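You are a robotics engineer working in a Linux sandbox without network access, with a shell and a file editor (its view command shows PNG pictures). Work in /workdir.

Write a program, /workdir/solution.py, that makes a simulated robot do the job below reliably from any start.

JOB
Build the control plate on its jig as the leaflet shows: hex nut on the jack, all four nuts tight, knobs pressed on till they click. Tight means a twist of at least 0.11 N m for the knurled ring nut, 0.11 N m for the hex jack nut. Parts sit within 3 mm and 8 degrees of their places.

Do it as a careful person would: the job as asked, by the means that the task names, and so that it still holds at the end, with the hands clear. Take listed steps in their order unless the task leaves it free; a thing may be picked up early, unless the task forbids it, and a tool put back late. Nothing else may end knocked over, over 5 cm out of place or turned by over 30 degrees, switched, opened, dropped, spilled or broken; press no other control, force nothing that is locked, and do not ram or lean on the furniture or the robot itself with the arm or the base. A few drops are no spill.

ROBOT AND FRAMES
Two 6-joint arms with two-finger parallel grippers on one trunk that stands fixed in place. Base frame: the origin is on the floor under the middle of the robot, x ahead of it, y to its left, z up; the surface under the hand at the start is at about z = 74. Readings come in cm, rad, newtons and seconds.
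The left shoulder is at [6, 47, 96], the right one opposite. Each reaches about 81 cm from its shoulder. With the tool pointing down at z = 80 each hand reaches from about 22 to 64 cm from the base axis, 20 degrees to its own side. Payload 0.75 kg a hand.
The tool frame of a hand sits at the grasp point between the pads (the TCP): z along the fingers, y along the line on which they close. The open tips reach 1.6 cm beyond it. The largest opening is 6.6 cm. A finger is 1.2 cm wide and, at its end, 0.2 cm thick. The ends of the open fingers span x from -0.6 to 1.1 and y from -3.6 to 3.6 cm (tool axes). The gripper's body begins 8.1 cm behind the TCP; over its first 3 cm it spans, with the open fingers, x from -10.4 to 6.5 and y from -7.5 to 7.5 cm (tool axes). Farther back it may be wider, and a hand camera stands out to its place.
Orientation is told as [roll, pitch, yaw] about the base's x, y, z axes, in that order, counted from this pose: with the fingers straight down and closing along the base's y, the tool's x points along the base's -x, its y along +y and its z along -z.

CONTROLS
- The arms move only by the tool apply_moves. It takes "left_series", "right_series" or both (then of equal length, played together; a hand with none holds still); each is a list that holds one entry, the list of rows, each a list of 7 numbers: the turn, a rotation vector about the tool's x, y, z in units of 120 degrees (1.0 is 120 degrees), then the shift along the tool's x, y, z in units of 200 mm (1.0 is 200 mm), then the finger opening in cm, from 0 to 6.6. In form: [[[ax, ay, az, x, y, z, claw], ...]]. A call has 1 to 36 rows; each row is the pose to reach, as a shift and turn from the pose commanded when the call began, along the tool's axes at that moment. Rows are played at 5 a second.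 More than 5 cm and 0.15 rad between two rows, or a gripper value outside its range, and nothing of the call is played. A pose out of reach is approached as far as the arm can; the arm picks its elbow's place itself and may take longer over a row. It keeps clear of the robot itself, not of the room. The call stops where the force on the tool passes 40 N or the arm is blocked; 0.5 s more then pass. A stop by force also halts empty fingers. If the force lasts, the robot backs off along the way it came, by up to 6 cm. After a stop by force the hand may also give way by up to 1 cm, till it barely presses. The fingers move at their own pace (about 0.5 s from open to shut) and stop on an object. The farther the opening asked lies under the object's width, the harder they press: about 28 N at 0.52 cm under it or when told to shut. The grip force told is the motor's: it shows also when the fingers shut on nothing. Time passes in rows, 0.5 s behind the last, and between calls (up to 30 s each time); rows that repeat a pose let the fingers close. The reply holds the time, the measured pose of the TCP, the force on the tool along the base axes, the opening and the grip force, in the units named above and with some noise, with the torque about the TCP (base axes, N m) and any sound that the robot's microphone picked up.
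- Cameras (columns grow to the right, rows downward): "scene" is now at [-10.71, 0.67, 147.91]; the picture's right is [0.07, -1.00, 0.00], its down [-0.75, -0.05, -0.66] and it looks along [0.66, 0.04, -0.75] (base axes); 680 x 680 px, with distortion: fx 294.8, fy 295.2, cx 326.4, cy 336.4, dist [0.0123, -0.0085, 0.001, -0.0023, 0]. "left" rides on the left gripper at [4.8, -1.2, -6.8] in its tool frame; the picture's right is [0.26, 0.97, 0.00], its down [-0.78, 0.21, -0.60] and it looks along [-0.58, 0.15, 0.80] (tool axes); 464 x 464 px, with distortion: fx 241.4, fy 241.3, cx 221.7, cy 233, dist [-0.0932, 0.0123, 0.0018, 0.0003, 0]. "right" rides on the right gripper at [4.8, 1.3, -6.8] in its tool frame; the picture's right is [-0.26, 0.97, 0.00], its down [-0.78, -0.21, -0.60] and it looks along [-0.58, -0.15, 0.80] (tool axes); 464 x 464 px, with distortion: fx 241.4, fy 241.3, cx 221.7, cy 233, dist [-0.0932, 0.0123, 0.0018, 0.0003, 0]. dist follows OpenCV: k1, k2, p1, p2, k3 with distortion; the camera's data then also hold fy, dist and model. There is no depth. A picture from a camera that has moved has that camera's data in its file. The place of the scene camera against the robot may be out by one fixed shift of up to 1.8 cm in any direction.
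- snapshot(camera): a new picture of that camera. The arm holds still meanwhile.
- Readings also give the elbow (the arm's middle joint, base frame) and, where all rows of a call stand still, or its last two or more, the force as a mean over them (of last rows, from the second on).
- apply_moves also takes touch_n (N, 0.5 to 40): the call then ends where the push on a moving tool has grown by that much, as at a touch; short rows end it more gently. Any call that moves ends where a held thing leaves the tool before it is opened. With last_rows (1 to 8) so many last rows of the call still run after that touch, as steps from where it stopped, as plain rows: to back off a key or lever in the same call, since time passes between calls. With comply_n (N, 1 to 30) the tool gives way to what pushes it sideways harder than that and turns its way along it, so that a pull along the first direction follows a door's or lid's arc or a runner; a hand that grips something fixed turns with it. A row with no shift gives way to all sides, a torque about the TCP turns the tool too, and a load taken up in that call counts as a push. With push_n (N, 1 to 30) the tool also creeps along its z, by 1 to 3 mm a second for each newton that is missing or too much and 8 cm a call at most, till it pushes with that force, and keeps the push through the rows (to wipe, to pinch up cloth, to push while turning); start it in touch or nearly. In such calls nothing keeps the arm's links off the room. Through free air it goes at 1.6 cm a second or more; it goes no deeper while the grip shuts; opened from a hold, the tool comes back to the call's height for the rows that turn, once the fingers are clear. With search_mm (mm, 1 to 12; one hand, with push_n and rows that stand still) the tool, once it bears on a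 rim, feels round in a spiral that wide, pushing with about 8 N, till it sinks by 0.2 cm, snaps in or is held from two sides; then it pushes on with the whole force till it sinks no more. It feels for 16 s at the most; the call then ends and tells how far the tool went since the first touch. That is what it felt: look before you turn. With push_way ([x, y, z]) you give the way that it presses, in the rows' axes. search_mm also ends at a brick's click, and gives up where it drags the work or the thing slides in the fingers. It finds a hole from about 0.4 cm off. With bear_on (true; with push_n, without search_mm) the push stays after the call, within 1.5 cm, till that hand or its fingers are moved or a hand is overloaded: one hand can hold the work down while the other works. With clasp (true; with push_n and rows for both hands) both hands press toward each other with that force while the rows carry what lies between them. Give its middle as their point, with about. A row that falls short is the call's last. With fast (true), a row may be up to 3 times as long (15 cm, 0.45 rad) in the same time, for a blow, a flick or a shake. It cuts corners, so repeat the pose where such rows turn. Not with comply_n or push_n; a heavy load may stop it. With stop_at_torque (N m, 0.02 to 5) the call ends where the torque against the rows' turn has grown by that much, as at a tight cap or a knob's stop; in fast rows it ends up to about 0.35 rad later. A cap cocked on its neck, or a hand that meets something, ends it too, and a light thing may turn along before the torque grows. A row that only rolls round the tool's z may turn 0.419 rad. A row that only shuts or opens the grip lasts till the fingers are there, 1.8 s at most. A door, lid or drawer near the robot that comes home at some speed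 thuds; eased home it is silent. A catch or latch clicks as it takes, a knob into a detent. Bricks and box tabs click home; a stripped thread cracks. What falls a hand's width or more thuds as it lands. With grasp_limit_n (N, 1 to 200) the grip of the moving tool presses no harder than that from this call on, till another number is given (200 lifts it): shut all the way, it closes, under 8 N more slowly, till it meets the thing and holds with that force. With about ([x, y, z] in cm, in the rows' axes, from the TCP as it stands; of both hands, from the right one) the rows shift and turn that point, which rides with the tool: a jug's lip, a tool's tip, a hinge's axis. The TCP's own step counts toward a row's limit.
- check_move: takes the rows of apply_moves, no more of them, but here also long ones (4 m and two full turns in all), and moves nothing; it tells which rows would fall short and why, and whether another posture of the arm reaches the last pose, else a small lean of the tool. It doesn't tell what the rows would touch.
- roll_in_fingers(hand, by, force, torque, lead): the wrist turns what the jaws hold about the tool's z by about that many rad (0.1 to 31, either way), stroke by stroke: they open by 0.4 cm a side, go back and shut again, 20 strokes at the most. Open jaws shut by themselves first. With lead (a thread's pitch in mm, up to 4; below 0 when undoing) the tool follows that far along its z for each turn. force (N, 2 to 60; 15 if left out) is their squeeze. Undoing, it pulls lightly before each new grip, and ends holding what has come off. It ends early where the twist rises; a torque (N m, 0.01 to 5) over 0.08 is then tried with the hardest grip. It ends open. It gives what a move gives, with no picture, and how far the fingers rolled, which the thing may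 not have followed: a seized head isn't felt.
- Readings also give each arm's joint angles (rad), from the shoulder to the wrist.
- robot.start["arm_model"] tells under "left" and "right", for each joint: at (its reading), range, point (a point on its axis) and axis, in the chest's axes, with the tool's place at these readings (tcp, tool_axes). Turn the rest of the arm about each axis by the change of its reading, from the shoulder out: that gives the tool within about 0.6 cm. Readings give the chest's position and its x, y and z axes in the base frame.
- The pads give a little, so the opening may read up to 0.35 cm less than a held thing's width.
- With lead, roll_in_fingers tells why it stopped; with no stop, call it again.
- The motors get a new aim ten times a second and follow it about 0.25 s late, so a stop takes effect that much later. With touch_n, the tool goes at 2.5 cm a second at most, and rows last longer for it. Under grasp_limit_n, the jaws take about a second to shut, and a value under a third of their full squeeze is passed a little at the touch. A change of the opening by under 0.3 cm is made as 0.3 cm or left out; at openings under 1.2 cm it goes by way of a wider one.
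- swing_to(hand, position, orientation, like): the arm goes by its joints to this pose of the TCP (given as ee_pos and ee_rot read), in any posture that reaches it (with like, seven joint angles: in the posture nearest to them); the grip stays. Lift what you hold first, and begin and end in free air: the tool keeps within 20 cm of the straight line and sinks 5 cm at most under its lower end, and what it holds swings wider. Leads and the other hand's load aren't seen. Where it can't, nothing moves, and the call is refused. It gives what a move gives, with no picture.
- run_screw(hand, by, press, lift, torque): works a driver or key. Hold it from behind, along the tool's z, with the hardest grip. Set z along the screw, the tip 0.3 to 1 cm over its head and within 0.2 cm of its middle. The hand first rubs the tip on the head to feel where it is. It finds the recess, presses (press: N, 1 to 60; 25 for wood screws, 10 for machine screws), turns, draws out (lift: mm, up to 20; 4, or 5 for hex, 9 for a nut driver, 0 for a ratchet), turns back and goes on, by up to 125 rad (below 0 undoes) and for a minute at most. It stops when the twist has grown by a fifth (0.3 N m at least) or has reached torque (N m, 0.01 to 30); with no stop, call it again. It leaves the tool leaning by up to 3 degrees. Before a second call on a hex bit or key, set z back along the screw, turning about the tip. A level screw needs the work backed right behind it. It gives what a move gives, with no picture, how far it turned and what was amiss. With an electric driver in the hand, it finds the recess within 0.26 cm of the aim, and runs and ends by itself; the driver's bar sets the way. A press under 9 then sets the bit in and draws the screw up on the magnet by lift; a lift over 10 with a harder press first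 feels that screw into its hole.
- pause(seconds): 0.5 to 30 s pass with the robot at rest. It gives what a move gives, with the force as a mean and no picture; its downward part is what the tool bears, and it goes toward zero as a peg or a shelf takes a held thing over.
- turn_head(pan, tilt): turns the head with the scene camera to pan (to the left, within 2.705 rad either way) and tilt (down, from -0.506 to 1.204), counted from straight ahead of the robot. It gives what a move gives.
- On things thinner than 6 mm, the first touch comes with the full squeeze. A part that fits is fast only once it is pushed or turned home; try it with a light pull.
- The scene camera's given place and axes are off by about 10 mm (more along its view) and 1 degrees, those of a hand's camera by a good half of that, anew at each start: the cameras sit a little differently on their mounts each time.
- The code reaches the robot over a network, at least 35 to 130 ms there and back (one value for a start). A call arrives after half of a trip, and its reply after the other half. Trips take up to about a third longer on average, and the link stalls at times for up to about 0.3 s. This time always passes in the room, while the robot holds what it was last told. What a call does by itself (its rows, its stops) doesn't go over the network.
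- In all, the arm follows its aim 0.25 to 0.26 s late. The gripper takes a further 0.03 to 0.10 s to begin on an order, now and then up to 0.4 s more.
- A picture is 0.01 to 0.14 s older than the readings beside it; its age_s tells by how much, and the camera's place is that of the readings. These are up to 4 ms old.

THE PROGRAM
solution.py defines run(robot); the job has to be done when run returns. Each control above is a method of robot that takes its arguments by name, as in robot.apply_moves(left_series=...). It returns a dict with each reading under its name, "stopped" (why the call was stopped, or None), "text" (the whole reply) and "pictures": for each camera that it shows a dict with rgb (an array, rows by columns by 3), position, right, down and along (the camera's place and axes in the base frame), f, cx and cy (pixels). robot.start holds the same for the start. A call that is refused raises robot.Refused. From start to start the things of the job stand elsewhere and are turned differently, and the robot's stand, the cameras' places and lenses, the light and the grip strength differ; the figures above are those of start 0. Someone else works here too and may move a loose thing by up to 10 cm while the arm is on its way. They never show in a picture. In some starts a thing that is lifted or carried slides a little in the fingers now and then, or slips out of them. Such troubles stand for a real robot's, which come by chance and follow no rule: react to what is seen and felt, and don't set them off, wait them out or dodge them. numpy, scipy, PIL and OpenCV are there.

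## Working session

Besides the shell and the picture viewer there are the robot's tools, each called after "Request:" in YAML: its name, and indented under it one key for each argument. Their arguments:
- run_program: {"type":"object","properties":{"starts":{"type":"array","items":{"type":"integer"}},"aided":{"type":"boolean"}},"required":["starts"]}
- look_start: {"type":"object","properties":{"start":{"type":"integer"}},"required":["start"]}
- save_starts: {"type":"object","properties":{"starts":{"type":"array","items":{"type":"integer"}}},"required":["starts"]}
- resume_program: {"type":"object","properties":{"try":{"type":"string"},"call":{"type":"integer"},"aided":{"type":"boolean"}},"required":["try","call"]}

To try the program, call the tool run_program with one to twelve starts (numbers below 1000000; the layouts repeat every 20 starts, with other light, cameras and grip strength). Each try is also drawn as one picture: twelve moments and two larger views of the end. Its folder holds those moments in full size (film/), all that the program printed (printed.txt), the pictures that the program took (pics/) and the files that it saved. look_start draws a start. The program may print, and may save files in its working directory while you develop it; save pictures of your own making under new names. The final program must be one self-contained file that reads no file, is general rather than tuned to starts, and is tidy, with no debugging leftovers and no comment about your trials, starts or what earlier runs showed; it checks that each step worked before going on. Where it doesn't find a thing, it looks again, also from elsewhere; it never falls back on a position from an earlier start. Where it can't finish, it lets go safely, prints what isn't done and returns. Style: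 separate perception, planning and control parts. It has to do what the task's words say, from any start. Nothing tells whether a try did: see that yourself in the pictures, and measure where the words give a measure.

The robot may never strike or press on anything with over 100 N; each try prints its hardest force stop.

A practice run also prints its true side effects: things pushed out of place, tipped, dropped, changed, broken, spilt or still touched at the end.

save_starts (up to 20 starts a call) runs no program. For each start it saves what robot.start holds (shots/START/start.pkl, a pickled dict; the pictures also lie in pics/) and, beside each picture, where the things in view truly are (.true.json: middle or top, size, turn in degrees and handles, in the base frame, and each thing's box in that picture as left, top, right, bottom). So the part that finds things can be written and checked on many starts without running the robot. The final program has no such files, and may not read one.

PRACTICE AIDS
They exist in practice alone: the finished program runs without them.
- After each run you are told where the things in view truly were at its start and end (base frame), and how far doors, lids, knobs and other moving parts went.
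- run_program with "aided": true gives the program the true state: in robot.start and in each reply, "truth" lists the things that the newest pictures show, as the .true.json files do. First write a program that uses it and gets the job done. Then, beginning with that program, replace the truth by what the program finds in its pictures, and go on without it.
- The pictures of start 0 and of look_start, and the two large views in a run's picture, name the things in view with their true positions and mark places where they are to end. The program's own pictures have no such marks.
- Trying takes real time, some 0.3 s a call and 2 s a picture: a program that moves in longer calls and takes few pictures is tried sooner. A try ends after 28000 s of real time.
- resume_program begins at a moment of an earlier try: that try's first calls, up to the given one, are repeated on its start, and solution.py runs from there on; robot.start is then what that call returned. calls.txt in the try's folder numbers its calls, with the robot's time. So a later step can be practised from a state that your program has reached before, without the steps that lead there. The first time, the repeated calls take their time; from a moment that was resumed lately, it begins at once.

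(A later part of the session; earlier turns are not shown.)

```bash
cd /workdir; cat src/3_view.py src/4_find.py
```

```text
# ============================================================ perception: fitting shapes to a picture

class View:
    """One picture with its camera."""

    def __init__(self, picture):
        self.rgb = picture["rgb"]
        self.focal = np.array([picture["f"], picture.get("fy", picture["f"])])
        self.centre = np.array([picture["cx"], picture["cy"]])
        self.lens = np.array(picture.get("dist", np.zeros(5)), float)
        axes = np.c_[picture["right"], picture["down"], picture["along"]]
        self.told = pose(picture["position"], Rotation.from_matrix(axes).as_matrix())
        self.T = self.told.copy()
        self.size = np.array(self.rgb.shape[1::-1])
        self.placed = False             # whether the station has confirmed the camera's pose
        self.screens = []               # (shape, pose) of what may stand in front of anything
        self.soft = cv2.GaussianBlur(self.rgb.astype(np.float32), (0, 0), 0.7)
        self.image = self.soft @ np.float32([[0.33, 1, 0], [0.34, -1, 0.8], [0.33, 0, -0.8]])
        light = self.image[..., 0]
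        self.light = cv2.GaussianBlur(light, (0, 0), 2) + 0.25 * np.percentile(light, 70)
        self.slopes = [cv2.Sobel(self.image, -1, *d) / 8 / self.light[..., None] for d in ((1, 0), (0, 1))]

    @property
    def eye(self):
        return self.T[:3, 3]

    def pixels(self, points):
        local = (points - self.eye) @ self.T[:3, :3]
        p = local[..., :2] / np.maximum(local[..., 2:], 0.1)
        r2 = np.minimum((p * p).sum(-1, keepdims=True), 6)
        k1, k2, p1, p2, k3 = self.lens
        bent = p * (1 + r2 * (k1 + r2 * (k2 + r2 * k3)))
        bent += 2 * p[..., :1] * p[..., 1:] * [p1, p2] + (r2 + 2 * p * p) * [p2, p1]
        return bent * self.focal + self.centre

    def rays(self, pixels):
        seen = (np.asarray(pixels, float) - self.centre) / self.focal
        p = cv2.undistortPointsIter(seen.reshape(-1, 1, 2), np.eye(3), self.lens, None, None, (3, 30, 1e-7))[:, 0]
        return unit(np.c_[p, np.ones(len(p))] @ self.T[:3, :3].T)

    def ground(self, pixels, z):
        rays = self.rays(pixels)
        return self.eye + rays * (z - self.eye[2]) / np.minimum(rays[:, 2:], -1e-3)

    def read(self, image, pixels):
        grid = pixels.reshape(len(pixels), -1, 2).astype(np.float32)
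        values = cv2.remap(image, grid, None, cv2.INTER_LINEAR, borderMode=cv2.BORDER_REPLICATE)
        return values.reshape(pixels.shape[:-1] + image.shape[2:])

    def sees(self, points, others=(), margin=0.06):
        """Which points lie in the picture with nothing in front of them."""
        pixels = self.pixels(points)
        free = ((pixels > 4) & (pixels < self.size - 5)).all(1)
        for group, slack in ((self.screens, margin), (others, -0.004)):
            for shape, T in group:
                if free.any():
                    back = inverse(T)
                    free[free] = ~shape.hides(carry(back, self.eye), carry(back, points[free]), slack)
        return free

    def visible(self, shape, T, others=()):
        index = shape.shows(carry(inverse(T), self.eye))
        return index[self.sees(carry(T, shape.points[index]), others)]

    def trace(self, shape, T, index):
        """Place, pixel, normal in the picture and weight of the given edge samples."""
        points = carry(T, shape.points[index])
        pixels = self.pixels(points)
        run = (self.pixels(points + 0.1 * shape.spans[index] @ T[:3, :3].T) - pixels) * 10
        return points, pixels, unit(run[:, ::-1] * [-1, 1]), np.minimum(norm(run, axis=1) / 2.5, 1)

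    def crispness(self, pixels, normals):
        """How clearly an edge runs across the normals at these pixels, from -1 to 1."""
        gx, gy = (self.read(slope, pixels) for slope in self.slopes)
        nx, ny = normals[..., :1], normals[..., 1:]
        across, along = norm(gx * nx + gy * ny, axis=-1), norm(gy * nx - gx * ny, axis=-1)
        return (across - along) / (across + along + 0.05)

    def nearest_edges(self, pixels, normals, reach):
        """Offset along each normal to the most likely edge, and the trust in it from 0 to 1."""
        span = max(2, np.ceil(2 * reach)) + 1
        t = np.arange(-span, span + 0.01, 0.5)
        line = pixels[:, None] + t[:, None] * normals[:, None]
        side = (normals[:, ::-1] * [-1, 1])[:, None]
        profile = sum(self.read(self.image, line + k * side) for k in (-1, 0, 1)) / 3
        slope = norm(profile[:, 2:] - profile[:, :-2], axis=2)
        before, here, after = slope[:, :-2], slope[:, 1:-1], slope[:, 2:]
        peak = (here > before) & (here >= after)
        offset = t[2:-2] + peak * 0.25 * (before - after) / np.minimum(before - 2 * here + after, -1e-6)
        contrast = (here / self.read(self.light, pixels)[:, None]) ** 2
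        trust = peak * contrast / (contrast + 0.04 ** 2) * np.exp(-0.5 * (offset / reach) ** 2)
        best = np.arange(len(pixels)), trust.argmax(1)
        return offset[best], trust[best]

    def leverage(self, points, normals, pivot):
        """Pixels moved along the normals for each unit of a twist about pivot."""
        here = self.pixels(points)
        rate = np.stack([((self.pixels(points + 1e-3 * e) - here) * normals).sum(1) for e in np.eye(3)], 1) * 1e3
        return np.c_[rate, np.cross(points - pivot, rate)]


class Fit:
    """A fitted pose T, the share of its outline found, how much outline that is, and what it tells."""

    def __init__(self, T, score=0.0, amount=0.0, information=np.zeros((6, 6))):
        self.T, self.score, self.amount, self.information = T, score, amount, information


FINE = (2, 1.5, 1, 0.8, 0.8)
WIDE = (5, 4, 3, 3) + FINE


def loose(sideways, height, tilt, yaw):
    """The covariance of a twist that is known this well."""
    return np.diag(np.square([sideways, sideways, height, tilt, tilt, yaw]))


def fit_shape(view, shape, expected, spread, pivot, others=(), reaches=FINE, start=None, keep=None):
    """Fit the edges of a shape; spread is the covariance of a twist of its expected pose about pivot."""
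    T = expected if start is None else start
    prior = np.linalg.inv(spread)
    step = untwist(T @ inverse(expected), pivot)
    for k, reach in enumerate(reaches):
        if k % 3 == 0:
            index = view.visible(shape, T, others)
            index = index if keep is None else index[keep[index]]
            if len(index) < 6:
                return Fit(T)
        points, pixels, normals, weight = view.trace(shape, T, index)
        offset, trust = view.nearest_edges(pixels, normals, reach)
        J = view.leverage(points, normals, pivot + step[:3])
        weighted = J.T * trust * weight / (0.5 + reach / 2) ** 2
        information = weighted @ J
        step = step + np.linalg.solve(information + prior, weighted @ offset - prior @ step)
        T = twist(step, pivot) @ expected
    return Fit(T, trust @ weight / weight.sum(), weight.sum(), information)


def best_shift(view, pixels, normals, weight, radius, step=1.5):
    """The shift in the picture that lays a traced outline best on edges, and how well."""
    thinned = np.diff(np.floor(np.r_[0, np.cumsum(weight)] * min(1, 250 / weight.sum()))) > 0
    if thinned.sum() < 5:
        return np.zeros(2), 0.0
    grid = np.arange(-np.ceil(radius / step), np.ceil(radius / step) + 1) * step
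    shifts = np.stack(np.meshgrid(grid, grid), -1).reshape(-1, 2)
    scores = view.crispness(pixels[thinned, None] + shifts, normals[thinned, None]).mean(0)
    return shifts[scores.argmax()], scores.max()


def swing_onto(view, shape, T, radius, rolls=(0,), others=()):
    """Swing a shape about the eye until its outline lies on edges."""
    index = view.visible(shape, T, others)
    if len(index) < 6:
        return T
    middle = carry(T, shape.points[index].mean(0))
    sight = unit(middle - view.eye)
    rolled = [twist(np.r_[0, 0, 0, sight * roll], view.eye) @ T for roll in rolls]
    tries = [best_shift(view, *view.trace(shape, R, index)[1:], radius) for R in rolled]
    best = int(np.argmax([score for _, score in tries]))
    ray = view.rays(view.pixels(middle) + tries[best][0])[0]
    return twist(np.r_[0, 0, 0, np.cross(sight, ray)], view.eye) @ rolled[best]



# ============================================================ perception: finding the station and the parts

def colour_cues(rgb):
    """Logarithms of brightness, redness and blueness."""
    r, g, b = np.moveaxis(np.log(rgb + 6), -1, 0)
    return np.stack([(r + g + b) / 3, r - g, b - g], -1)


def find_station(view):
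    """Rough pose of the work frame from a picture whose camera is given in the base frame, or None."""
    cell, x, y = 0.25, np.arange(15, 85, 0.25), np.arange(-55, 55, 0.25)
    points = np.stack(np.broadcast_arrays(x[:, None], y, BENCH_HEIGHT + 1.2), -1)
    pixels = view.pixels(points)
    light, red, blue = np.moveaxis(colour_cues(view.read(view.soft, pixels)), -1, 0)
    inside = ((pixels > 0) & (pixels < view.size)).all(-1)
    bench = inside & (red - blue > 0.3) & (light > np.percentile(light, 50))
    if bench.sum() < 2000:
        return None
    darker, redder = np.median(light[bench]) - light, red - np.median(red[bench])
    walnut = (np.clip(redder / 0.15, 0, 1) * np.clip(darker / 0.3, 0, 1) * inside).astype(np.float32)
    span = np.arange(-16, 16.01, cell)
    grid = np.stack(np.broadcast_arrays(span[:, None], span, 0), -1)
    best, found = 0.35, None
    for yaw in deg(np.arange(-40, 41, 4)):
        outside = (abs(grid @ turn(UP * yaw))[..., :2] - [3.5, 11.5]).max(-1)
        jig, rim = outside < 0, (outside > 0.8) & (outside < 3)
        scores = cv2.filter2D(walnut, -1, (jig / jig.sum() - 2 * rim / rim.sum()).astype(np.float32))
        i, j = np.unravel_index(scores.argmax(), scores.shape)
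        if scores[i, j] > best:
            best, found = scores[i, j], upright((x[i], y[j], BENCH_HEIGHT), yaw)
    note('jig', best)
    if found is None:
        return None
    return fit_shape(view, STATION, found, loose(0.7, 0.01, 0.001, 0.05), found[:3, 3], reaches=(3, 3) + FINE).T


# The colour cues of each material against the bench: lit, shaded and, if it shines, glinting.
TONES = {"wood": ((0, 0, 0), (-0.4, 0.01, -0.02)),
         "walnut": ((-0.55, 0.22, 0.12), (-1.2, 0.26, 0.05)),
         "steel": ((0.15, -0.17, 0.31), (-0.25, -0.09, 0.17)),
         "cream": ((0.33, -0.14, 0.22), (-0.25, -0.04, 0.07)),
         "black": ((-0.9, -0.07, 0.16), (-1.3, 0.07, -0.05), (-0.55, -0.16, 0.3)),
         "orange": ((-0.37, 0.27, -0.05), (-0.9, 0.3, -0.15)),
         "brass": ((-0.18, 0.01, -0.25), (-0.5, 0.1, -0.45), (0.15, -0.07, -0.18), (0.35, -0.17, 0.03))}
TONE_NAMES = list(TONES)
CUE_SCALE = np.float32([0.3, 0.06, 0.08])


def paint(view, shape, T):
    """The corner pixel of a patch round a shape, and the index of the tone at each of its pixels, else -1."""
    pixels = view.pixels(carry(T, shape.corners))
    corner = np.clip(pixels.min(0) - 1, -40, view.size).astype(int)
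    size = np.clip(pixels.max(0) + 2, corner + 1, view.size + 40).astype(int) - corner
    patch = np.full(size[::-1], -1, np.int8)
    eye = carry(inverse(T), view.eye)
    for solid in sorted(shape.solids, key=lambda s: -norm(s.middle - eye)):
        mask = fill(patch.shape, view.pixels(carry(T, solid.corners)) - corner)
        if len(shape.solids) == 1 and solid.rims:
            rims = [fill(patch.shape, view.pixels(carry(T, rim)) - corner) for rim, _ in solid.rims]
            mask &= np.sum(rims, axis=0) < 2
        patch[mask] = TONE_NAMES.index(solid.tone)
    return corner, patch


class Colours:
    """How badly each tone fits each pixel of a view, and how odd the pixel is where only known things stand."""

    def __init__(self, view, bodies):
        self.view, cues = view, colour_cues(view.soft)
        self.size = cues.shape[:2]
        self.clear = ~self.covered(view.screens, 9)
        bench = self.clear & (cues[..., 1] - cues[..., 2] > 0.3) & (cues[..., 0] > np.percentile(cues[..., 0], 45))
        middle = np.median(cues[bench], axis=0) if bench.any() else cues.mean((0, 1))
        local = middle.astype(np.float32)
        for reach in ((0.7, 0.16, 0.1), (0.5, 0.06, 0.06)):
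            weight = (self.clear & (abs(cues - local) < reach).all(-1)).astype(np.float32)[..., None]
            small = cv2.resize(np.dstack([cues * weight, weight]), None, fx=0.125, fy=0.125, interpolation=cv2.INTER_AREA)
            small = cv2.GaussianBlur(small, (0, 0), 2.5)
            local = cv2.resize(np.float32((small[..., :3] + 0.01 * middle) / (small[..., 3:] + 0.01)), self.size[::-1])
        cues = (cues - local) / CUE_SCALE
        self.misfit = np.array([np.log1p(np.min([((cues - np.float32(t) / CUE_SCALE) ** 2).sum(-1) for t in tones], 0))
                                for tones in TONES.values()])
        self.clear[[0, -1]] = self.clear[:, [0, -1]] = False
        self.misfit *= self.clear
        self.odd = self.misfit[0].copy()
        self.expect(bodies)

    def covered(self, bodies, width, tone=None):
        mask = np.zeros(self.size, np.uint8)
        for shape, T in bodies:
            for solid in shape.solids:
                corners = carry(T, solid.corners)
                if tone in (None, solid.tone):
                    along = np.vstack([corners, carry(T, solid.points[::4])])
                    along = along[(along - self.view.eye) @ self.view.T[:3, 2] > 1]
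                    if len(along) > 2:
                        mask |= fill(self.size, self.view.pixels(along))
        return cv2.dilate(mask, np.ones((width, width), np.uint8)) > 0

    def expect(self, bodies):
        """Count the colours of these bodies as nothing odd."""
        for tone in {solid.tone for shape, _ in bodies for solid in shape.solids} - {"wood"}:
            mask = self.covered(bodies, 5, tone)
            self.odd[mask] = np.minimum(self.odd[mask], np.maximum(self.misfit[TONE_NAMES.index(tone)][mask] - 0.7, 0))

    def spots(self, centre, reach, z):
        """Pixels of odd blobs of a small part's size round a place, the oddest first."""
        span = np.arange(-reach - 2, reach + 2, 0.2)
        points = np.stack(np.broadcast_arrays(centre[0] + span[:, None], centre[1] + span, z), -1)
        pixels = self.view.pixels(points)
        odd = self.view.read(np.minimum(self.odd, 3), pixels)
        blob = cv2.GaussianBlur(odd, (0, 0), 2.5) - cv2.GaussianBlur(odd, (0, 0), 7)
        peaks = (blob == cv2.dilate(blob, np.ones((9, 9), np.uint8))) & (blob > 0.3)
        peaks &= ((pixels > 8) & (pixels < self.view.size - 8)).all(-1) & (norm(points - self.view.eye, axis=-1) < 46)
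        peaks &= (norm(points[..., :2] - centre[:2], axis=-1) < reach) & on_bench(points)
        peaks &= cv2.GaussianBlur(odd, (0, 0), 10) < 1.35
        return pixels[peaks][np.argsort(-blob[peaks])][:24]

    def match(self, shape, T, radius):
        """The pose at the same height that explains most oddness: oddness explained, share explained, pose."""
        corner, patch = paint(self.view, shape, T)
        pivot = carry(T, shape.middle)
        scale = self.view.focal[0] / norm(pivot - self.view.eye)
        rim = int(0.35 * scale + 1.5)
        patch = np.pad(patch, rim, constant_values=-1)
        near = cv2.dilate((patch >= 0).astype(np.uint8), np.ones((2 * rim + 1,) * 2, np.uint8)) > 0
        stride = max(1, int(0.17 * scale + 0.5))
        rows, columns = np.array(np.nonzero(near[::stride, ::stride])) * stride
        tones, rows, columns = patch[rows, columns], rows + corner[1] - rim, columns + corner[0] - rim
        if (tones >= 0).sum() < 6:
            return 0.0, 0.0, T
        grid = np.arange(-int(radius * scale / stride), int(radius * scale / stride) + 1) * stride
        shifts = np.stack(np.meshgrid(grid, grid), -1).reshape(-1, 2)
        index = np.clip(rows + shifts[:, 1:], 0, self.size[0] - 1) * self.size[1] \
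            + np.clip(columns + shifts[:, :1], 0, self.size[1] - 1)
        inside = index[:, tones >= 0]
        gain = (self.odd.take(inside) - self.misfit.take(inside + tones[tones >= 0].astype(int) * self.odd.size)).sum(1)
        best = gain.argmax()
        odd = self.odd.take(index[best]).sum() + 0.2 * len(tones)
        moved = self.view.ground((self.view.pixels(pivot) + shifts[best])[None], pivot[2])[0]
        return gain[best] * (stride / scale) ** 2, gain[best] / odd, shifted(T, moved - pivot)


def on_bench(points):
    return (points[..., 0] > BENCH[0]) & (points[..., 0] < BENCH[1])


class Supports:
    """The level tops on which a loose part may rest."""

    def __init__(self, bodies):
        self.relief = Relief(bodies)
        heights, counts = np.unique(self.relief.grid.round(2), return_counts=True)
        self.levels = [float(z) for z in heights[counts * Relief.CELL ** 2 > 12]]

    def bears(self, point, z):
        return (abs(self.relief.at(point + level(circle(0.7, sides=8), 0)) - z) < 0.03).sum() >= 3

    def admits(self, shape, T):
        """Whether a shape has room in this pose."""
        points = carry(T, shape.middle + (np.vstack([shape.corners, shape.middle]) - shape.middle) * [0.65, 0.65, 1])
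        return (points[:, 2] > self.relief.at(points) - 0.3).all()


def best_rests(colours, supports, pixel, kind, toppled):
    """The matches of the ways in which a part of a kind may rest at a pixel."""
    view, shape, matches = colours.view, kind.shape, []
    for rest in [np.eye(4)] + kind.falls * toppled:
        period = kind.period if rest[2, 2] > 0.99 else 2 * np.pi
        middle = carry(rest, shape.middle)
        for z in supports.levels:
            point = view.ground(pixel[None], z + middle[2])[0]
            if not supports.bears(point, z):
                continue
            tries = [colours.match(shape, upright(point, yaw) @ pose(-middle) @ rest, 1.1)
                     for yaw in np.arange(0, period or 0.1, deg(45))]
            tries.sort(key=lambda match: -match[0])
            for best in tries[:2]:
                if period and best[1] > 0 and best[0] > 0.7 * tries[0][0]:
                    pivot = carry(best[2], shape.middle)
                    best = max([best] + [colours.match(shape, twist(np.r_[0, 0, 0, UP * yaw], pivot) @ best[2], 0.35)
                                         for yaw in deg([-15, 15])], key=lambda match: match[0])
                if supports.admits(shape, best[2]):
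                    matches.append(best)
            if kind is JACK and len(tries) > 2:
                matches.append(colours.match(shape, tries[0][2] @ upright((0, 0, 0), np.pi / 2), 0.35))
    if kind in RINGS:
        point = view.ground(pixel[None], PEG_TOP)[0]
        peg = min(PEGS, key=lambda p: norm(p - point))
        if norm(peg - point) < 2.5:
            for rest, period in ((np.eye(4), kind.period), (LEANING, 2 * np.pi)):
                poses = [upright(peg, yaw) @ rest for yaw in np.arange(0, period or 0.1, deg(15))]
                poses = [T for T in poses if norm(view.ground(pixel[None], T[2, 3])[0] - T[:3, 3]) < 1.2]
                matches += sorted((colours.match(shape, T, 0.2) for T in poses), key=lambda match: -match[0])[:1]
    return matches


def refit(view, part, spread, others=(), reaches=WIDE, swing=0.0, shift=0):
    """A part fitted to the edges in a view, sought up to shift pixels away and turned by up to swing."""
    shape = part.kind.shape
    start = swing_onto(view, shape, part.T, shift, others=others) if shift else None
    fit = fit_shape(view, shape, part.T, spread, part.middle, others, reaches, start)
    index = view.visible(shape, fit.T, others) if swing and part.kind.period else ()
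    if len(index) > 6:
        def crispness(T):
            _, pixels, normals, weight = view.trace(shape, T, index)
            return view.crispness(pixels, normals) @ weight

        yaw = max(np.arange(-swing, swing + 0.01, 0.03), key=lambda yaw: crispness(fit.T @ upright((0, 0, 0), yaw)))
        if abs(yaw) > 0.025:
            start = fit.T @ upright((0, 0, 0), yaw)
            turned = part.T @ upright((0, 0, 0), yaw_of(inverse(part.T) @ start))
            fit = max(fit, fit_shape(view, shape, turned, spread, part.middle, others, start=start), key=lambda f: f.score)
    return Part(part.kind, fit.T, fit.score, norm(fit.T[:3, 3] - view.eye))


def find_parts(view, kinds, centre, reach, bodies, toppled=False):
    """The loose parts of some kinds that a view shows round a place, beside the known bodies."""
    colours, supports, parts = Colours(view, bodies), Supports(bodies), []
    for pixel in colours.spots(centre, reach, 1.0):
        x, y = np.rint(pixel).astype(int)
        half = int(view.focal[0] / norm(view.ground(pixel[None], 1.0) - view.eye)) + 1
        if colours.odd[max(y - half, 0):y + half, max(x - half, 0):x + half].mean() < 0.35:
            continue
        matches = [(gain, Part(kind, T)) for kind in kinds
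                   for gain, share, T in best_rests(colours, supports, pixel, kind, toppled) if share > 0.1]
        matches.sort(key=lambda match: -match[0])
        best, value = None, 0
        for gain, part in matches[:4]:
            if gain < 0.6 * matches[0][0]:
                break
            tilt = 0.002 if tilt_of(part.T) < 0.01 else 0.08
            part = refit(view, part, loose(0.25, 0.01 + tilt, tilt, 0.2), bodies + [p.body for p in parts], (3, 2) + FINE, 0.42)
            gain, share, _ = colours.match(*part.body, 0)
            if gain * part.score ** 2 > value and (part.T[2, 3] > 0.8 or supports.admits(*part.body)):
                best, value = part, gain * part.score ** 2
                best.share, best.gain, best.edges = share, gain, part.score
        if best:
            best.vis = view.sees(carry(best.T, best.kind.shape.corners[::2]), margin=0.1).mean()
            best.score = (best.share + best.edges) * best.vis
            if best.score > 0.6 and best.edges > (0.53 if best.kind is KNOB else 0.47):
                parts.append(best)
                colours.expect([best.body])
    return parts
```

```bash
cd /workdir; cat src/5_arm.py src/6_see.py
```

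```text
# ============================================================ control: one arm

FLANGE = np.array([[0, 0, 1.0], [0, 1, 0], [-1, 0, 0]])
FINGERS_DOWN = np.diag([-1.0, 1, -1])
JOINT_AXES = (UP, Y_AXIS, Y_AXIS, X_AXIS, Y_AXIS, X_AXIS)
FULL_OPEN = 6.6
SOFTNESS = np.array([0, 1, 0.9, 2.5, 2.3, 0])
CREEP = 0.04                                # how far a hand that has come down sinks on in one call
LEARNING = (0.4, 0.6, 0.3, 0.3, 0.3, 0.3)
SURE_PLAY = (0.7, 0.9, 0.7, 0.7, 0.7, 0.7)


class Linkage:
    """The arm's kinematics. Joints: waist, shoulder, elbow bend, forearm roll, wrist pitch, wrist roll."""

    def __init__(self, model, chest):
        points = np.array(model["point"], float)
        self.shoulder = points[1] + chest
        self.upper, self.fore = norm(points[3] - points[1]), norm(points[5] - points[3])
        self.hand = norm(model["tcp"] - points[5])
        self.reach = np.sqrt(self.upper ** 2 + self.fore ** 2 + 2 * self.upper * self.fore * np.cos(0.39))
        rise = np.arcsin((points[3, 2] - points[1, 2]) / self.upper)
        if (points[3] - points[1])[:2] @ (points[5] - points[1])[:2] < 0:
            rise = np.pi - rise
        self.lowest = model["range"][1][1] - model["at"][1] - rise
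        self.roll_limit = model["range"][6][1]

    def chain(self, q):
        """Tool pose, and the axis and a point of each joint."""
        R, at, axes, points = np.eye(3), self.shoulder, [], []
        for axis, angle, length in zip(JOINT_AXES, q, (0, self.upper, self.fore, 0, 0, self.hand)):
            axes.append(R @ axis)
            points.append(at)
            R = R @ turn(axis * angle)
            at = at + R[:, 0] * length
        return pose(at, R @ FLANGE), np.array(axes), np.array(points)

    def tool(self, q):
        return self.chain(q)[0]

    def joints(self, T):
        """Joint angles for a tool pose or a stack of them; beyond reach the elbow is straight."""
        wrist = T[..., :3, 3] - self.hand * T[..., :3, 2] - self.shoulder
        waist = np.arctan2(wrist[..., 1], wrist[..., 0])
        cosine = ((wrist * wrist).sum(-1) - self.upper ** 2 - self.fore ** 2) / (2 * self.upper * self.fore)
        bend = np.arccos(np.clip(cosine, -1, 1))
        shoulder = (-np.arctan2(wrist[..., 2], norm(wrist[..., :2], axis=-1))
                    - np.arctan2(self.fore * np.sin(bend), self.upper + self.fore * np.cos(bend)))
        forearm = Rotation.from_euler("ZY", np.c_[waist.ravel(), (shoulder + bend).ravel()]).as_matrix()
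        M = forearm.reshape(waist.shape + (3, 3)).swapaxes(-1, -2) @ T[..., :3, :3] @ FLANGE.T
        return np.stack([waist, shoulder, bend, np.arctan2(M[..., 1, 0], -M[..., 2, 0]),
                         np.arccos(np.clip(M[..., 0, 0], -1, 1)), np.arctan2(M[..., 0, 1], M[..., 0, 2])], -1)

    def slack(self, q):
        """The smallest angle left to a limit or a singular posture."""
        _, shoulder, bend, forearm, pitch, roll = np.moveaxis(q, -1, 0)
        return np.min([self.lowest - 0.04 - shoulder, (bend - 0.36) / 2, 2.7 - bend, 1.5 - abs(forearm),
                       pitch - 0.3, 2.1 - pitch, self.roll_limit - 0.12 - abs(roll)], axis=0)


class Calibration:
    """Kalman filter for where the arm truly is: its base, its joints' zeros and its camera's mount."""

    SIGHTING = np.diag(np.square([0.02] * 3 + [0.0008] * 3))

    def __init__(self, linkage, base, mount):
        self.linkage, self.base, self.mount = linkage, base, mount.copy()
        self.zeros = np.zeros(6)
        self.spread = np.diag(np.square([2.0, 2.0, 0.7, 0.006, 0.006, 0.05]
                                        + [0.02, 0.012, 0.012, 0.045, 0.04, 0.055] + [0.45] * 3 + [0.008] * 3))

    def tool(self, q):
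        return self.base @ self.linkage.tool(q + self.zeros)

    def joints(self, T):
        return self.linkage.joints(inverse(self.base) @ T) - self.zeros

    def rates(self, q, pivot):
        """The twist of the camera about pivot for each unit of each unknown."""
        tool, axes, points = self.linkage.chain(q + self.zeros)
        axes, points, camera = axes @ self.base[:3, :3].T, carry(self.base, points), self.base @ tool @ self.mount
        frame = (self.base @ tool)[:3, :3].T

        def spins(directions, through):
            return np.c_[np.cross(directions, pivot - through), directions]

        def slides(directions):
            return np.c_[directions, np.zeros((3, 3))]

        return np.vstack([slides(np.eye(3)), spins(np.eye(3), np.zeros(3)), spins(axes, points),
                          slides(frame), spins(frame, camera[:3, 3])]).T

    def doubt(self, q, pivot):
        J = self.rates(q, pivot)
        return J @ self.spread @ J.T + self.SIGHTING

    def absorb(self, J, error, noise):
        gain = self.spread @ J.T @ np.linalg.inv(J @ self.spread @ J.T + noise)
        step = gain @ error
        self.spread = self.spread - gain @ J @ self.spread
        self.spread = (self.spread + self.spread.T) / 2
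        self.base = twist(step[:6], np.zeros(3)) @ self.base
        self.zeros = self.zeros + step[6:12]
        self.mount = twist(step[12:], self.mount[:3, 3]) @ self.mount

    def learn_camera(self, q, camera, information, pivot):
        """Take in a measured camera pose."""
        self.spread[:3, :3] += np.eye(3) * 0.012 ** 2
        noise = np.linalg.inv(information + 1e-3 * np.eye(6)) + self.SIGHTING
        error = untwist(camera @ inverse(self.tool(q) @ self.mount), pivot)
        self.absorb(self.rates(q, pivot), error, noise)

    def learn_mount(self, mount, information):
        """Take in a measured pose of the camera in the tool frame."""
        noise = np.linalg.inv(information + 1e-3 * np.eye(6)) + self.SIGHTING / 2
        self.absorb(np.eye(18)[12:], untwist(mount @ inverse(self.mount), self.mount[:3, 3]), noise)


class Arm:
    """Moves one arm in the work frame, making up for the friction of its joints."""

    def __init__(self, robot, side):
        self.robot, self.side = robot, side
        self.linkage = Linkage(robot.start["arm_model"][side], np.array(robot.start["chest position"]))
        self.take(robot.start)
        self.told_mount = inverse(self.linkage.tool(self.q)) @ View(robot.start["pictures"][side]).told
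        self.cal = Calibration(self.linkage, np.eye(4), self.told_mount)
        self.order = self.q.copy()      # the joint angles last commanded
        self.in_step = False            # whether that order is known exactly
        self.claw, self.squeeze = FULL_OPEN, 200
        # How far each joint stays off its order after it has moved up (row 0) or down (row 1).
        self.lag = np.array([[-2, 4, -4, -3, -3, -5], [2, 45, 9, 3, 6, 5]]) * 1e-3
        self.play_used = np.full(6, 0.5)    # 1 where a joint is about to move up, 0 where down

    def take(self, reply):
        R = Rotation.from_euler("xyz", reply[self.side + "_ee_rot"]).as_matrix() @ FINGERS_DOWN
        self.q = self.linkage.joints(pose(reply[self.side + "_ee_pos"], R))
        self.opening = reply[self.side + "_width"]
        self.force = np.array(reply[self.side + "_force"])
        self.moment = np.array(reply[self.side + "_moment"])
        self.reply = reply
        if reply.get("stopped") or "heard" in reply["text"]: note('TEXT', self.side, reply["stopped"], [l for l in reply["text"].split("\n") if not l.startswith(("left_", "right_", "chest", "head pan", "time"))])

    @property
    def tool(self):
        return self.cal.tool(self.q)

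    def slack(self, T):
        return self.linkage.slack(self.cal.joints(T))

    @property
    def tip(self):
        return carry(self.tool, TIP)

    @property
    def shoulder(self):
        return carry(self.cal.base, self.linkage.shoulder)

    def wrist(self, T):
        return T[:3, 3] - self.linkage.hand * T[:3, 2]

    def beyond_reach(self, T):
        """The level way by which the wrist lies too far out for a tool pose, zero if it does not."""
        out = self.wrist(T) - self.shoulder
        return unit(out * [1, 1, 0]) * max(0, norm(out[:2]) - np.sqrt(self.linkage.reach ** 2 - out[2] ** 2))

    def call(self, control, **arguments):
        try:
            return getattr(self.robot, control)(**arguments)
        except self.robot.Refused as refusal:
            raise Trouble(f"a move was refused: {refusal}") from None

    def snapshot(self):
        view = View(self.robot.snapshot(camera=self.side)["pictures"][self.side])
        view.q, view.opening = self.q, self.opening
        self.locate(view)
        return view

    def locate(self, view):
        """Set a view's camera and fingers from the calibration."""
        view.tool = self.cal.tool(view.q)
        view.T = view.tool @ self.cal.mount
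        view.screens = fingers_at(view.tool, view.opening)

    def play(self, orders, claw=None, **options):
        """Command a list of joint angles, one for each row."""
        self.claw = self.claw if claw is None else float(np.clip(claw, 0, FULL_OPEN))
        poses, last = [], self.order
        for order in orders:
            step = untwist(inverse(self.linkage.tool(last)) @ self.linkage.tool(order), np.zeros(3))
            swing = max(norm(step[3:]), abs(order - last).max())
            parts = int(max(norm(step[:3]) / 4.2, swing / (0.4 if options.get("fast") else 0.135))) + 1
            poses += [last + (order - last) * (k + 1) / parts for k in range(parts)]
            last = order
        while poses:
            back, rows = inverse(self.linkage.tool(self.order)), []
            for order in poses[:36]:
                step = untwist(back @ self.linkage.tool(order), np.zeros(3))
                if rows and norm(step[3:]) > 2.6:
                    break
                rows.append([*map(float, step[3:] / deg(120)), *map(float, step[:3] / 20), self.claw])
            reply = self.call("apply_moves", **{self.side + "_series": [rows]}, **options)
            band = np.maximum(self.lag[1] - self.lag[0], 2e-3) * SURE_PLAY
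            for order in poses[:len(rows)]:
                self.play_used, self.order = np.clip(self.play_used + (order - self.order) / band, 0, 1), order
            poses = poses[len(rows):]
            self.take(reply)
            if reply["stopped"]:
                self.order, self.play_used, self.in_step = self.q.copy(), np.clip(self.lag[1] / band, 0, 1), False
                return reply["stopped"]
        return None

    def swing(self, q):
        """Go to joint angles by an absolute order, so that the commanded pose is known exactly."""
        T = self.linkage.tool(q)
        angles = Rotation.from_matrix(T[:3, :3] @ FINGERS_DOWN).as_euler("xyz")
        reply = self.call("swing_to", hand=self.side, position=T[:3, 3].tolist(), orientation=angles.tolist())
        self.take(reply)
        self.in_step = not reply["stopped"]
        self.order, self.play_used = (q if self.in_step else self.q).copy(), np.full(6, 0.5)
        self.check(reply["stopped"])

    def path(self, goals, pace, fast=False, q=None):
        """Joint angles along straight lines of the tool through the goals."""
        route, q = [], self.q if q is None else q
        for goal in goals:
            start, end = self.cal.tool(q), self.cal.joints(goal)
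            if self.linkage.slack(end) < -0.05:
                raise Trouble("out of reach")
            count = int(max(norm(goal[:3, 3] - start[:3, 3]) / pace, norm(goal[:3, 2] - start[:3, 2]) / 0.08,
                            abs(end[5] - q[5]) / (0.35 if fast else 0.125))) + 1
            for share in np.arange(1, count + 1) / count:
                axis = unit(start[:3, 2] + share * (goal[:3, 2] - start[:3, 2]))
                side = unit(np.cross(axis, X_AXIS))
                joints = self.cal.joints(pose(start[:3, 3] + share * (goal[:3, 3] - start[:3, 3]),
                                              np.c_[np.cross(side, axis), side, axis]))
                joints[5] = q[5] + share * (end[5] - q[5])
                route.append(joints)
            q = end
        return route

    def orders(self, route):
        """The orders for a route, each joint ahead by its lag, and the way that each joint moves last."""
        at, order, heading, orders = self.q, self.order, np.zeros(6), []
        for q in route:
            moves = abs(q - at) > 6e-4
            heading = np.where(moves, np.sign(q - at), heading)
            order = np.where(moves, q - np.where(heading > 0, *self.lag), order)
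            at = np.where(moves, q, at)
            orders.append(order)
        return orders, heading

    def follow(self, route, claw=None, free=True, **options):
        """Run through joint angles; in free air, learn the joints' lags."""
        start, (orders, heading) = self.q, self.orders(route)
        stopped = self.play(orders + orders[-1:], claw, **options)
        if free and self.in_step:
            for j in np.flatnonzero(heading):
                row, gone = int(heading[j] < 0), (self.q[j] - start[j]) * heading[j]
                lag = self.q[j] - self.order[j]
                if abs(gone) > 2e-3 or (self.lag[row, j] - lag) * heading[j] > 0:
                    self.lag[row, j] += np.clip(LEARNING[j] * (lag - self.lag[row, j]), -0.005, 0.005)
        return stopped

    def move(self, *goals, claw=None, pace=2.5, **options):
        """Go through tool poses in free air."""
        self.check(self.follow(self.path(goals, pace, options.get("fast")), claw, **options))

    def steps(self, shift, point=TIP):
        """Joint steps for a small shift of a point of the tool, by the shoulder and the light wrist joints."""
        tool, axes, points = self.linkage.chain(self.q + self.cal.zeros)
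        rates = np.cross(axes, carry(tool, point) - points) @ self.cal.base[:3, :3].T
        ease = np.array([0.1, 1, 0.1, 1, 1, 0])
        return ease * (np.linalg.pinv(rates.T * ease) @ shift)

    def taken_up(self, step):
        """The order at which the joints are just about to follow a step."""
        band = (self.lag[1] - self.lag[0]) * SURE_PLAY
        ahead = np.minimum(band * (1 - self.play_used), np.maximum(self.q - self.order - self.lag[0] + 1.5e-3, 0))
        return self.order + np.where(step > 4e-4, ahead, 0) - np.where(step < -4e-4, band * self.play_used, 0)

    def nudge(self, shift, point=TIP):
        """Shift the tool a little from where it is."""
        step, count = self.steps(shift, point), int(norm(shift) / 0.2) + 1
        if shift[2] < 0.1:
            step[1] = max(step[1], 0)
        order = self.taken_up(step)
        self.check(self.play([order + step * min(1, (k + 1) / count) for k in range(count + 1)]))

    def glide(self, goal, point=TIP, sideways=0.08, over=0.07, under=0.14):
        """Come down until a point of the tool is where the goal puts it; tells what is left."""
        for left in range(8, -1, -1):
            miss = carry(goal, point) - carry(self.tool, point)
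            drop = -miss[2]
            aligned = norm(miss[:2]) < sideways * (1 + 0.2 * max(0, 5 - left))
            if left == 0 or aligned and -under < drop < over:
                note('glide', 8 - left, miss)
                return miss
            if drop < -under:
                self.move(shifted(self.tool, UP * (1.2 - drop)), shifted(goal, UP * 0.5), pace=0.5)
            else:
                share = 1.0 if drop < 0.3 and (aligned or left < 4) else 0.6
                self.nudge(np.r_[miss[:2], -max(drop * share - CREEP, 0)], point)

    def relax(self, claw=None):
        """Stop pressing on whatever the tool touches."""
        self.check(self.play([self.q - self.lag.mean(0)] * 2, claw))
        self.play_used[:] = 0.5

    def bearing(self, depth):
        """The joint steps that press straight down, as hard as a spring sunk by depth."""
        tool, axes, points = self.linkage.chain(self.q + self.cal.zeros)
        levers = -np.cross(axes, carry(tool, TIP) - points)[:, 2]
        step = levers * SOFTNESS
        return step * depth / (step @ levers)

    def wiggle(self, radius, depth, spin=0.0, turns=3):
        """Bear down while the wrist leads the tool round a widening spiral."""
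        down = self.bearing(depth)
        order, share = self.taken_up(down * [0, 1, 0, 0, 0, 0]) + down, np.arange(1, 11 * turns + 1) / (11 * turns)
        size, phase = (0.08 + radius * share) / 21.5, 2 * np.pi * turns * share
        orders = np.tile(order, (len(share), 1))
        orders[:, 3:] += np.c_[size * np.sin(phase), size * np.cos(phase), spin * np.sin(phase * 5 / 3)]
        self.check(self.play([*orders, order, order]))

    def circling(self, pivot, arc, pace):
        """A route that turns the tool about an upright axis; if it hardly leans, shoulder and elbow rest."""
        start, route = self.tool, []
        for angle in np.linspace(0, arc, int(abs(arc) / pace) + 2)[1:]:
            T = twist(np.r_[0, 0, 0, UP * angle], pivot) @ start
            if -start[2, 2] > np.cos(deg(5.5)):
                wrist = self.wrist(self.cal.tool(np.r_[self.cal.joints(T)[0], self.q[1:]]))
                R = turn(np.cross(unit(pivot - self.wrist(T)), unit(pivot - wrist))) @ T[:3, :3]
                T = pose(wrist + self.linkage.hand * R[:, 2], R)
            route.append(self.cal.joints(T))
        return route

    @staticmethod
    def check(stopped):
        if stopped:
            raise Trouble("the arm was stopped")

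    def grip(self, opening, squeeze=None):
        """Move the fingers alone."""
        options = {}
        if squeeze is not None and squeeze != self.squeeze:
            self.squeeze = options["grasp_limit_n"] = squeeze
        self.play([self.order], opening, **options)


# ============================================================ perception: the arms' true places, and what lies where

def sight_fingers(arm, view):
    """Refine the camera's mount from the outline of the fingers."""
    cal = arm.cal
    ends = Shape([Solid(carry(T, shape.solids[0].corners), step=0.12)
                  for shape, T in fingers_at(np.eye(4), view.opening)])
    view.T, view.screens = cal.mount.copy(), []
    front = np.vstack([np.einsum("nkj,nj->nk", s.normals, view.eye - s.points) > 0 for s in ends.solids])
    keep = (front[:, 0] != front[:, 1]) & (ends.points[:, 2] > -1.8)
    spread = cal.spread[12:, 12:] + cal.SIGHTING
    starts = [np.eye(4)]
    if spread[:3, :3].trace() > 0.2 ** 2:
        sight, index = unit(TIP - view.eye), np.flatnonzero(keep)
        starts = []
        for depth in (-0.9, -0.45, 0, 0.45, 0.9):
            T = pose(sight * depth)
            shift, _ = best_shift(view, *view.trace(ends, T, index)[1:], 40)
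            tip = carry(T, TIP)
            starts.append(shifted(T, view.eye + view.rays(view.pixels(tip) + shift)[0] * norm(tip - view.eye) - tip))
    fit = max((fit_shape(view, ends, np.eye(4), spread, view.eye, reaches=WIDE, start=T, keep=keep) for T in starts),
              key=lambda f: f.score)
    if fit.score > 0.6:
        cal.learn_mount(inverse(fit.T) @ view.T, fit.information / 4)
    arm.locate(view)


def sight_station(arm, view, others=()):
    """Refine the calibration from the jig and the peg board, if the view shows them."""
    cal = arm.cal
    index = view.visible(STATION, np.eye(4), others)
    if len(index) < 60:
        return
    pivot = STATION.points[index].mean(0)
    doubt = cal.doubt(view.q, pivot)
    points, _, normals, _ = view.trace(STATION, np.eye(4), index)
    J = view.leverage(points, normals, pivot)
    blur = np.sqrt(np.percentile(((J @ doubt) * J).sum(1), 80))
    start = None
    if blur > 1.5:
        sight = unit(pivot - view.eye)
        roll = 2.5 * np.sqrt(sight @ doubt[3:, 3:] @ sight)
        rolls = np.linspace(-roll, roll, 2 * int(roll / 0.03) + 1) if roll > 0.03 else (0,)
        start = swing_onto(view, STATION, np.eye(4), min(3 * blur, 50), rolls, others)
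    reaches = (6, 5, 4) + WIDE if blur > 3 else WIDE if blur > 0.7 else FINE
    fit = fit_shape(view, STATION, np.eye(4), doubt * 2, pivot, others, reaches, start)
    if fit.score > 0.55 and fit.amount > 40:
        # Undo the pull of the prior, so that the filter does not count it twice.
        step = untwist(fit.T, pivot)
        information = fit.information / 4
        step += np.linalg.solve(fit.information + 1e-3 * np.eye(6), np.linalg.solve(doubt * 2, step))
        cal.learn_camera(view.q, inverse(twist(step, pivot)) @ view.T, information, pivot)
        arm.locate(view)
        view.placed = True
    note('station', arm.side, blur, fit.score, fit.amount, untwist(fit.T, pivot))


def sight_held(view, kind, grip, others):
    """The pose in the tool frame of a part that is held, where it was or where it has slid to."""
    part = Part(kind, view.tool @ grip)
    frame = np.kron(np.eye(2), view.tool[:3, :3])
    fits = []
    for spread in ((0.06, 0.04, 0.03, 0.015, 0.02, 0.03), (0.3, 0.05, 0.2, 0.03, 0.15, 0.08)):
        fits.append(refit(view, part, frame @ np.diag(np.square(spread)) @ frame.T, others))
    best = fits[1] if fits[1].score > fits[0].score + 0.04 else fits[0]
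    note('held', kind.name, fits[0].score, fits[1].score, untwist(inverse(grip) @ inverse(view.tool) @ best.T, np.zeros(3)))
    SHOW(view, [best], 'held')
    return inverse(view.tool) @ best.T, best.score


class Bench:
    """What is known to lie where."""

    def __init__(self):
        self.loose, self.built = [], []

    def all(self, kind):
        return [part for part in self.loose if part.kind is kind]

    def bodies(self, *without):
        return [part.body for part in self.built + self.loose if part not in without]

    def take_in(self, view, kinds, centre, reach, toppled=False):
        """Bring the loose parts of some kinds up to date from a view round a place."""
        sought = [part for part in self.loose if part.kind in kinds]
        found = find_parts(view, kinds, centre, reach, FIXTURES + self.bodies(*sought), toppled)
        for old in sought:
            distance = norm(old.middle - view.eye)
            rivals = [new for new in found if norm(new.middle - old.middle) < 1.4]
            if rivals and old.distance and distance > 1.4 * old.distance:
                found = [new for new in found if new not in rivals]
            elif rivals or distance < 24 and norm((old.middle - centre)[:2]) < reach / 2:
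                self.loose.remove(old)
        self.loose += found
        note('found', centre, [(p.kind.name, p.T[:3, 3].round(1).tolist(), round(np.degrees(yaw_of(p.T))), round(np.degrees(tilt_of(p.T))), round(float(p.edges), 2), round(float(p.score), 2)) for p in found])
        SHOW(view, found, 'found', False)
```

```bash
cd /workdir; cat src/7_plan.py
```

```text
# ============================================================ planning

LEANS = deg([0] + [way * lean for lean in (3, 6, 9, 12, 16, 20, 25, 30, 35, 40, 45) for way in (-1, 1)])
RELAY_COST = 1.5
SPREAD_TO_TAKE = 1.6                        # how much wider than a part the fingers come down
SPREAD_TO_TURN = 0.95                       # and how much wider than a nut they turn back
UNSEEN_HEIGHT = 3.3                         # no loose thing is taller


def hold(height, yaw, lean, tilt=0.0, width=0.0, offset=0.0):
    """The tool's pose in the frame of a part that it holds, the low corner of the higher tip at a height."""
    frame = turn(UP * yaw) @ turn(X_AXIS * tilt)
    R = frame @ turn(Y_AXIS * lean) @ FINGERS_DOWN
    inset = min(0.22, 1.5 * abs(lean))
    rise = (TIP_X1 - TIP[0] - inset) * abs(np.sin(lean)) - width / 2 * abs(np.tan(tilt))
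    return pose(UP * height + frame @ (offset, 0, rise) - R @ (TIP - X_AXIS * np.sign(lean) * inset), R)


@functools.cache
def grasps(kind):
    """Ways to hold a kind of part, by turn about its axis and by variant, and what speaks against each variant."""
    yaws, variants = deg(np.arange(0, 360, 60 if kind is HEX_NUT else 10)), [(lean, 0, 0) for lean in LEANS]
    if kind is PLATE:
        yaws = deg([90, 270])
        variants = list(itertools.product(LEANS, deg([0, -4, 4, -8, 8, -12, 12]), np.arange(-6, 7) * 1.05))
    table = [[hold(kind.grip_height, yaw, lean, tilt, kind.grip_width, offset) for lean, tilt, offset in variants]
             for yaw in yaws]
    return np.array(table), np.array([(offset / 5) ** 2 / 2 for _, _, offset in variants])


def hand_points(*openings):
    """Points on the outside of the hand, in its tool frame."""
    tip, root = FINGER_END[:4], FINGER_END[4:]
    rings = [tip + (root - tip) * share for share in (0, 0.12, 0.26, 0.42, 0.6, 0.8, 1)]
    finger = np.vstack([np.vstack([ring[:2], np.linspace(ring[2], ring[3], 4)]) for ring in rings] + [FINGER_ROOT[4:8]])
    fingers = [(finger + Y_AXIS * opening / 2) * [1, side, 1] for opening in openings for side in (1, -1)]
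    return np.vstack(fingers + [HAND_BODY.corners])


class Obstacles:
    """What the hand has to keep clear of."""

    def __init__(self, bodies):
        self.relief = Relief(bodies)
        self.near, self.wide = (cv2.dilate(self.relief.grid, cv2.getStructuringElement(cv2.MORPH_ELLIPSE, (size, size)))
                                for size in (3, 11))

    @staticmethod
    def heights(points, grid):
        """How high points lie over a relief and over the leaflets."""
        return points[..., 2] - np.maximum(grid[Relief.cells(points)], (points[..., 0] - LEAFLET_FOOT) / LEAFLET_SLANT)

    def clearance(self, points):
        """How far points lie over all that is known and over any loose thing that is not."""
        return min(self.heights(points, self.wide).min(), points[..., 2].min() - UNSEEN_HEIGHT)

    def free(self, point, radius):
        disc = np.vstack([level(circle(r, sides=16), 0) for r in np.arange(0.3, radius, 0.6)])
        return not self.wide[Relief.cells(point + disc)].any()


def spread_over(tools, points):
    return points @ tools[..., :3, :3].swapaxes(-1, -2) + tools[..., None, :3, 3]


def rate_poses(arm, obstacles, kind, tools, extra=0.0):
    """For tool poses that take or leave a part: what speaks against each, and how far it has to be raised."""
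    cost, lift = np.full(tools.shape[:-2], np.inf), np.zeros(tools.shape[:-2])
    joints = arm.cal.joints(tools)
    slack = np.minimum(arm.linkage.slack(joints), arm.slack(shifted(tools, UP * 2.5)))
    lean, tilt = np.arccos(np.clip(-tools[..., 2, 2], -1, 1)), abs(tools[..., 2, 1])
    good = (slack > 0) & (lean < deg(52)) & (tilt < 0.24)
    if good.any():
        points = spread_over(tools[good], hand_points(kind.grip_width + 0.6, kind.grip_width + SPREAD_TO_TAKE))
        lift[good] = np.maximum(-obstacles.heights(points, obstacles.near).min(-1), 0)
        crowding = np.clip(-obstacles.heights(points, obstacles.wide) - lift[good, None], 0, 0.5).mean(-1)
        cost[good] = 12 * crowding
    cost += ((lean / kind.easy_lean) ** 2 + (tilt / 0.16) ** 2 + (lift / kind.leeway) ** 2) / 2
    cost += 0.3 * np.clip(1 - slack / 0.04, 0, 1) + 0.06 * (joints[..., 5] / 2) ** 4
    return np.where(lift > kind.leeway + extra, np.inf, cost), lift


def pairings(first, second):
    """For each turn of a part between two places: the least cost of a grasp that suits both, and its index."""
    total = np.array([first + np.roll(second, -steps, 0) for steps in range(len(first))]).reshape(len(first), -1)
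    return total.min(1), total.argmin(1)


def same_looks(kind, count):
    """The steps out of count to a full turn after which a kind of part looks the same."""
    return range(0, count, 1 if kind.period is None else max(1, round(kind.period * count / (2 * np.pi))))


def waysides(arms, obstacles, kind):
    """Free places where a part can be set down, those best reached by both arms first."""
    def remoteness(point):
        return max(norm((point - arm.shoulder)[:2]) for arm in arms)

    if kind is PLATE:
        return [pose(PLATE_STAND)]
    places = []
    grid = [np.array([x, y, 0.0]) for x in np.arange(BENCH[0] + 5, -5, 2.5) for y in np.arange(-12, 21, 2.5)]
    for point in sorted(grid, key=remoteness):
        if len(places) < 3 and all(norm(point - p) > 4 for p in places) and obstacles.free(point, 3.5):
            places.append(point)
    if kind in RINGS:
        around = level(circle(0.78, sides=8), 0)
        pegs = [peg for peg in PEGS if obstacles.relief.at(peg + around).max() < PEG_TOP - 0.3]
        places += sorted(pegs, key=remoteness)[:2]
    return [pose(point) for point in places]


Carry = collections.namedtuple("Carry", "cost arm part grasp touch target direct")


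def plan_carry(arms, obstacles, part, goal):
    """The best way to take a part to its goal, or else to a wayside from which it can be taken there."""
    kind = part.kind
    table, drawback = grasps(kind)
    count, plans = len(table), []

    def rate(arm, T):
        return rate_poses(arm, obstacles, kind, T @ table)

    def add(cost, arm, index, target, direct):
        lift = takes[arm][1].flat[index]
        grasp = inverse(part.T) @ shifted(part.T @ table.reshape(-1, 4, 4)[index], UP * lift)
        plans.append(Carry(cost, arm, part, grasp, kind in RINGS and bool(lift > 0), target, direct))

    takes = {arm: rate(arm, part.T) for arm in arms}
    leaves = {}
    for arm in arms:
        cost = rate(arm, goal)[0]
        leaves[arm] = np.min([np.roll(cost, -steps, 0) for steps in same_looks(kind, count)], axis=0)
        total = takes[arm][0] + leaves[arm] + drawback
        add(total.min(), arm, total.argmin(), goal, True)
    if kind is not PLATE and min(plan.cost for plan in plans) > RELAY_COST:
        for place in waysides(arms, obstacles, kind):
            there = {arm: rate(arm, place)[0] for arm in arms}
            onward = np.min([pairings(leaves[arm], there[arm])[0] for arm in arms], axis=0)
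            for arm in arms:
                cost, index = pairings(takes[arm][0], there[arm])
                steps = (cost + onward).argmin()
                target = place @ upright((0, 0, 0), 2 * np.pi * steps / count)
                add(RELAY_COST + cost[steps] + onward[steps], arm, index[steps], target, False)
    return min(plans, key=lambda plan: plan.cost)


def plan_setting(arm, obstacles, kind, grip, target, extra, any_turn=False):
    """Turn a target so that a part with pose grip in the hand is best set down there: cost, pose, gap left."""
    period = deg(10) if any_turn or kind.period is None or kind is HEX_NUT else kind.period
    targets = np.array([target @ upright((0, 0, 0), yaw) for yaw in np.arange(0, 2 * np.pi - 1e-6, period)])
    tools = targets @ inverse(grip)
    cost, lift = rate_poses(arm, obstacles, kind, tools, extra)
    return cost.min(), targets[cost.argmin()], lift[cost.argmin()]


def plan_look(arm, obstacles, target, distance, roll=0.0, lean=0.0, tilt=0.0):
    """A tool pose that points at a place from a distance, leaning no more than it has to."""
    out = np.asarray(target) - arm.shoulder
    heading = turn(UP * np.arctan2(out[1], out[0])) @ turn(X_AXIS * tilt)
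    for back in (0, 3, 6, 10, 15):
        for lean in np.arange(lean, deg(50), deg(3)):
            R = heading @ turn(-Y_AXIS * lean) @ turn(UP * roll) @ FINGERS_DOWN
            T = pose(target - R @ (TIP + UP * (distance + back)), R)
            if arm.slack(T) > 0.03 and obstacles.clearance(carry(T, hand_points(FULL_OPEN))) > 1:
                return T
        lean = 0.0
    raise Trouble("no place to look from")


def plan_way(arm, obstacles, goal, points):
    """Tool poses that lead up, across and down to a goal with the given points of the tool frame clear."""
    def aloft(T, z):
        T = shifted(T, UP * max(0, z - carry(T, TIP)[2]))
        return shifted(T, -arm.beyond_reach(T))

    z = min(arm.tip[2], carry(goal, TIP)[2])
    for _ in range(8):
        way = [aloft(arm.tool, z), aloft(goal, z)]
        across = arm.path(way[1:], 1.0, True, arm.cal.joints(way[0]))
        tools = np.array([arm.cal.tool(q) for q in across[::2]] + way)
        short = 1.0 - obstacles.clearance(spread_over(tools, points))
        if short < 0:
            break
        z += short + 0.2
    return [way[0], way[0], way[1], way[1], goal]


def plan_stroke(arm, nut, height):
    """The grip from which a nut is turned furthest clockwise, and by how much."""
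    out = nut.middle - arm.shoulder
    place = upright(nut.middle * [1, 1, 0], np.arctan2(out[1], out[0]))
    leans = [lean for lean in deg(np.arange(0, 40, 0.5))
             if not arm.beyond_reach(shifted(place @ hold(height, 0, -lean), UP * 0.5)).any()]
    if not leans:
        raise Trouble("the nut is out of reach")
    if leans[0] < deg(3):
        start, arc = place @ pose(UP * height, turn(-Y_AXIS * leans[0])) @ hold(0, 2.6, 0) @ pose(X_AXIS * 0.15), 5.2
    else:
        lean = leans[0] + deg(4.5)
        arc = 2 * np.arccos(np.sin(leans[0]) / np.sin(lean))
        start = place @ hold(height, arc / 2, -lean)
    if nut.kind is HEX_NUT:
        skew = (yaw_of(start @ pose(R=FINGERS_DOWN)) - yaw_of(nut.T) + 0.1) % nut.kind.period - 0.1
        start, arc = twist(np.r_[0, 0, 0, -UP * skew], nut.middle) @ start, arc - skew
    return start, arc
```

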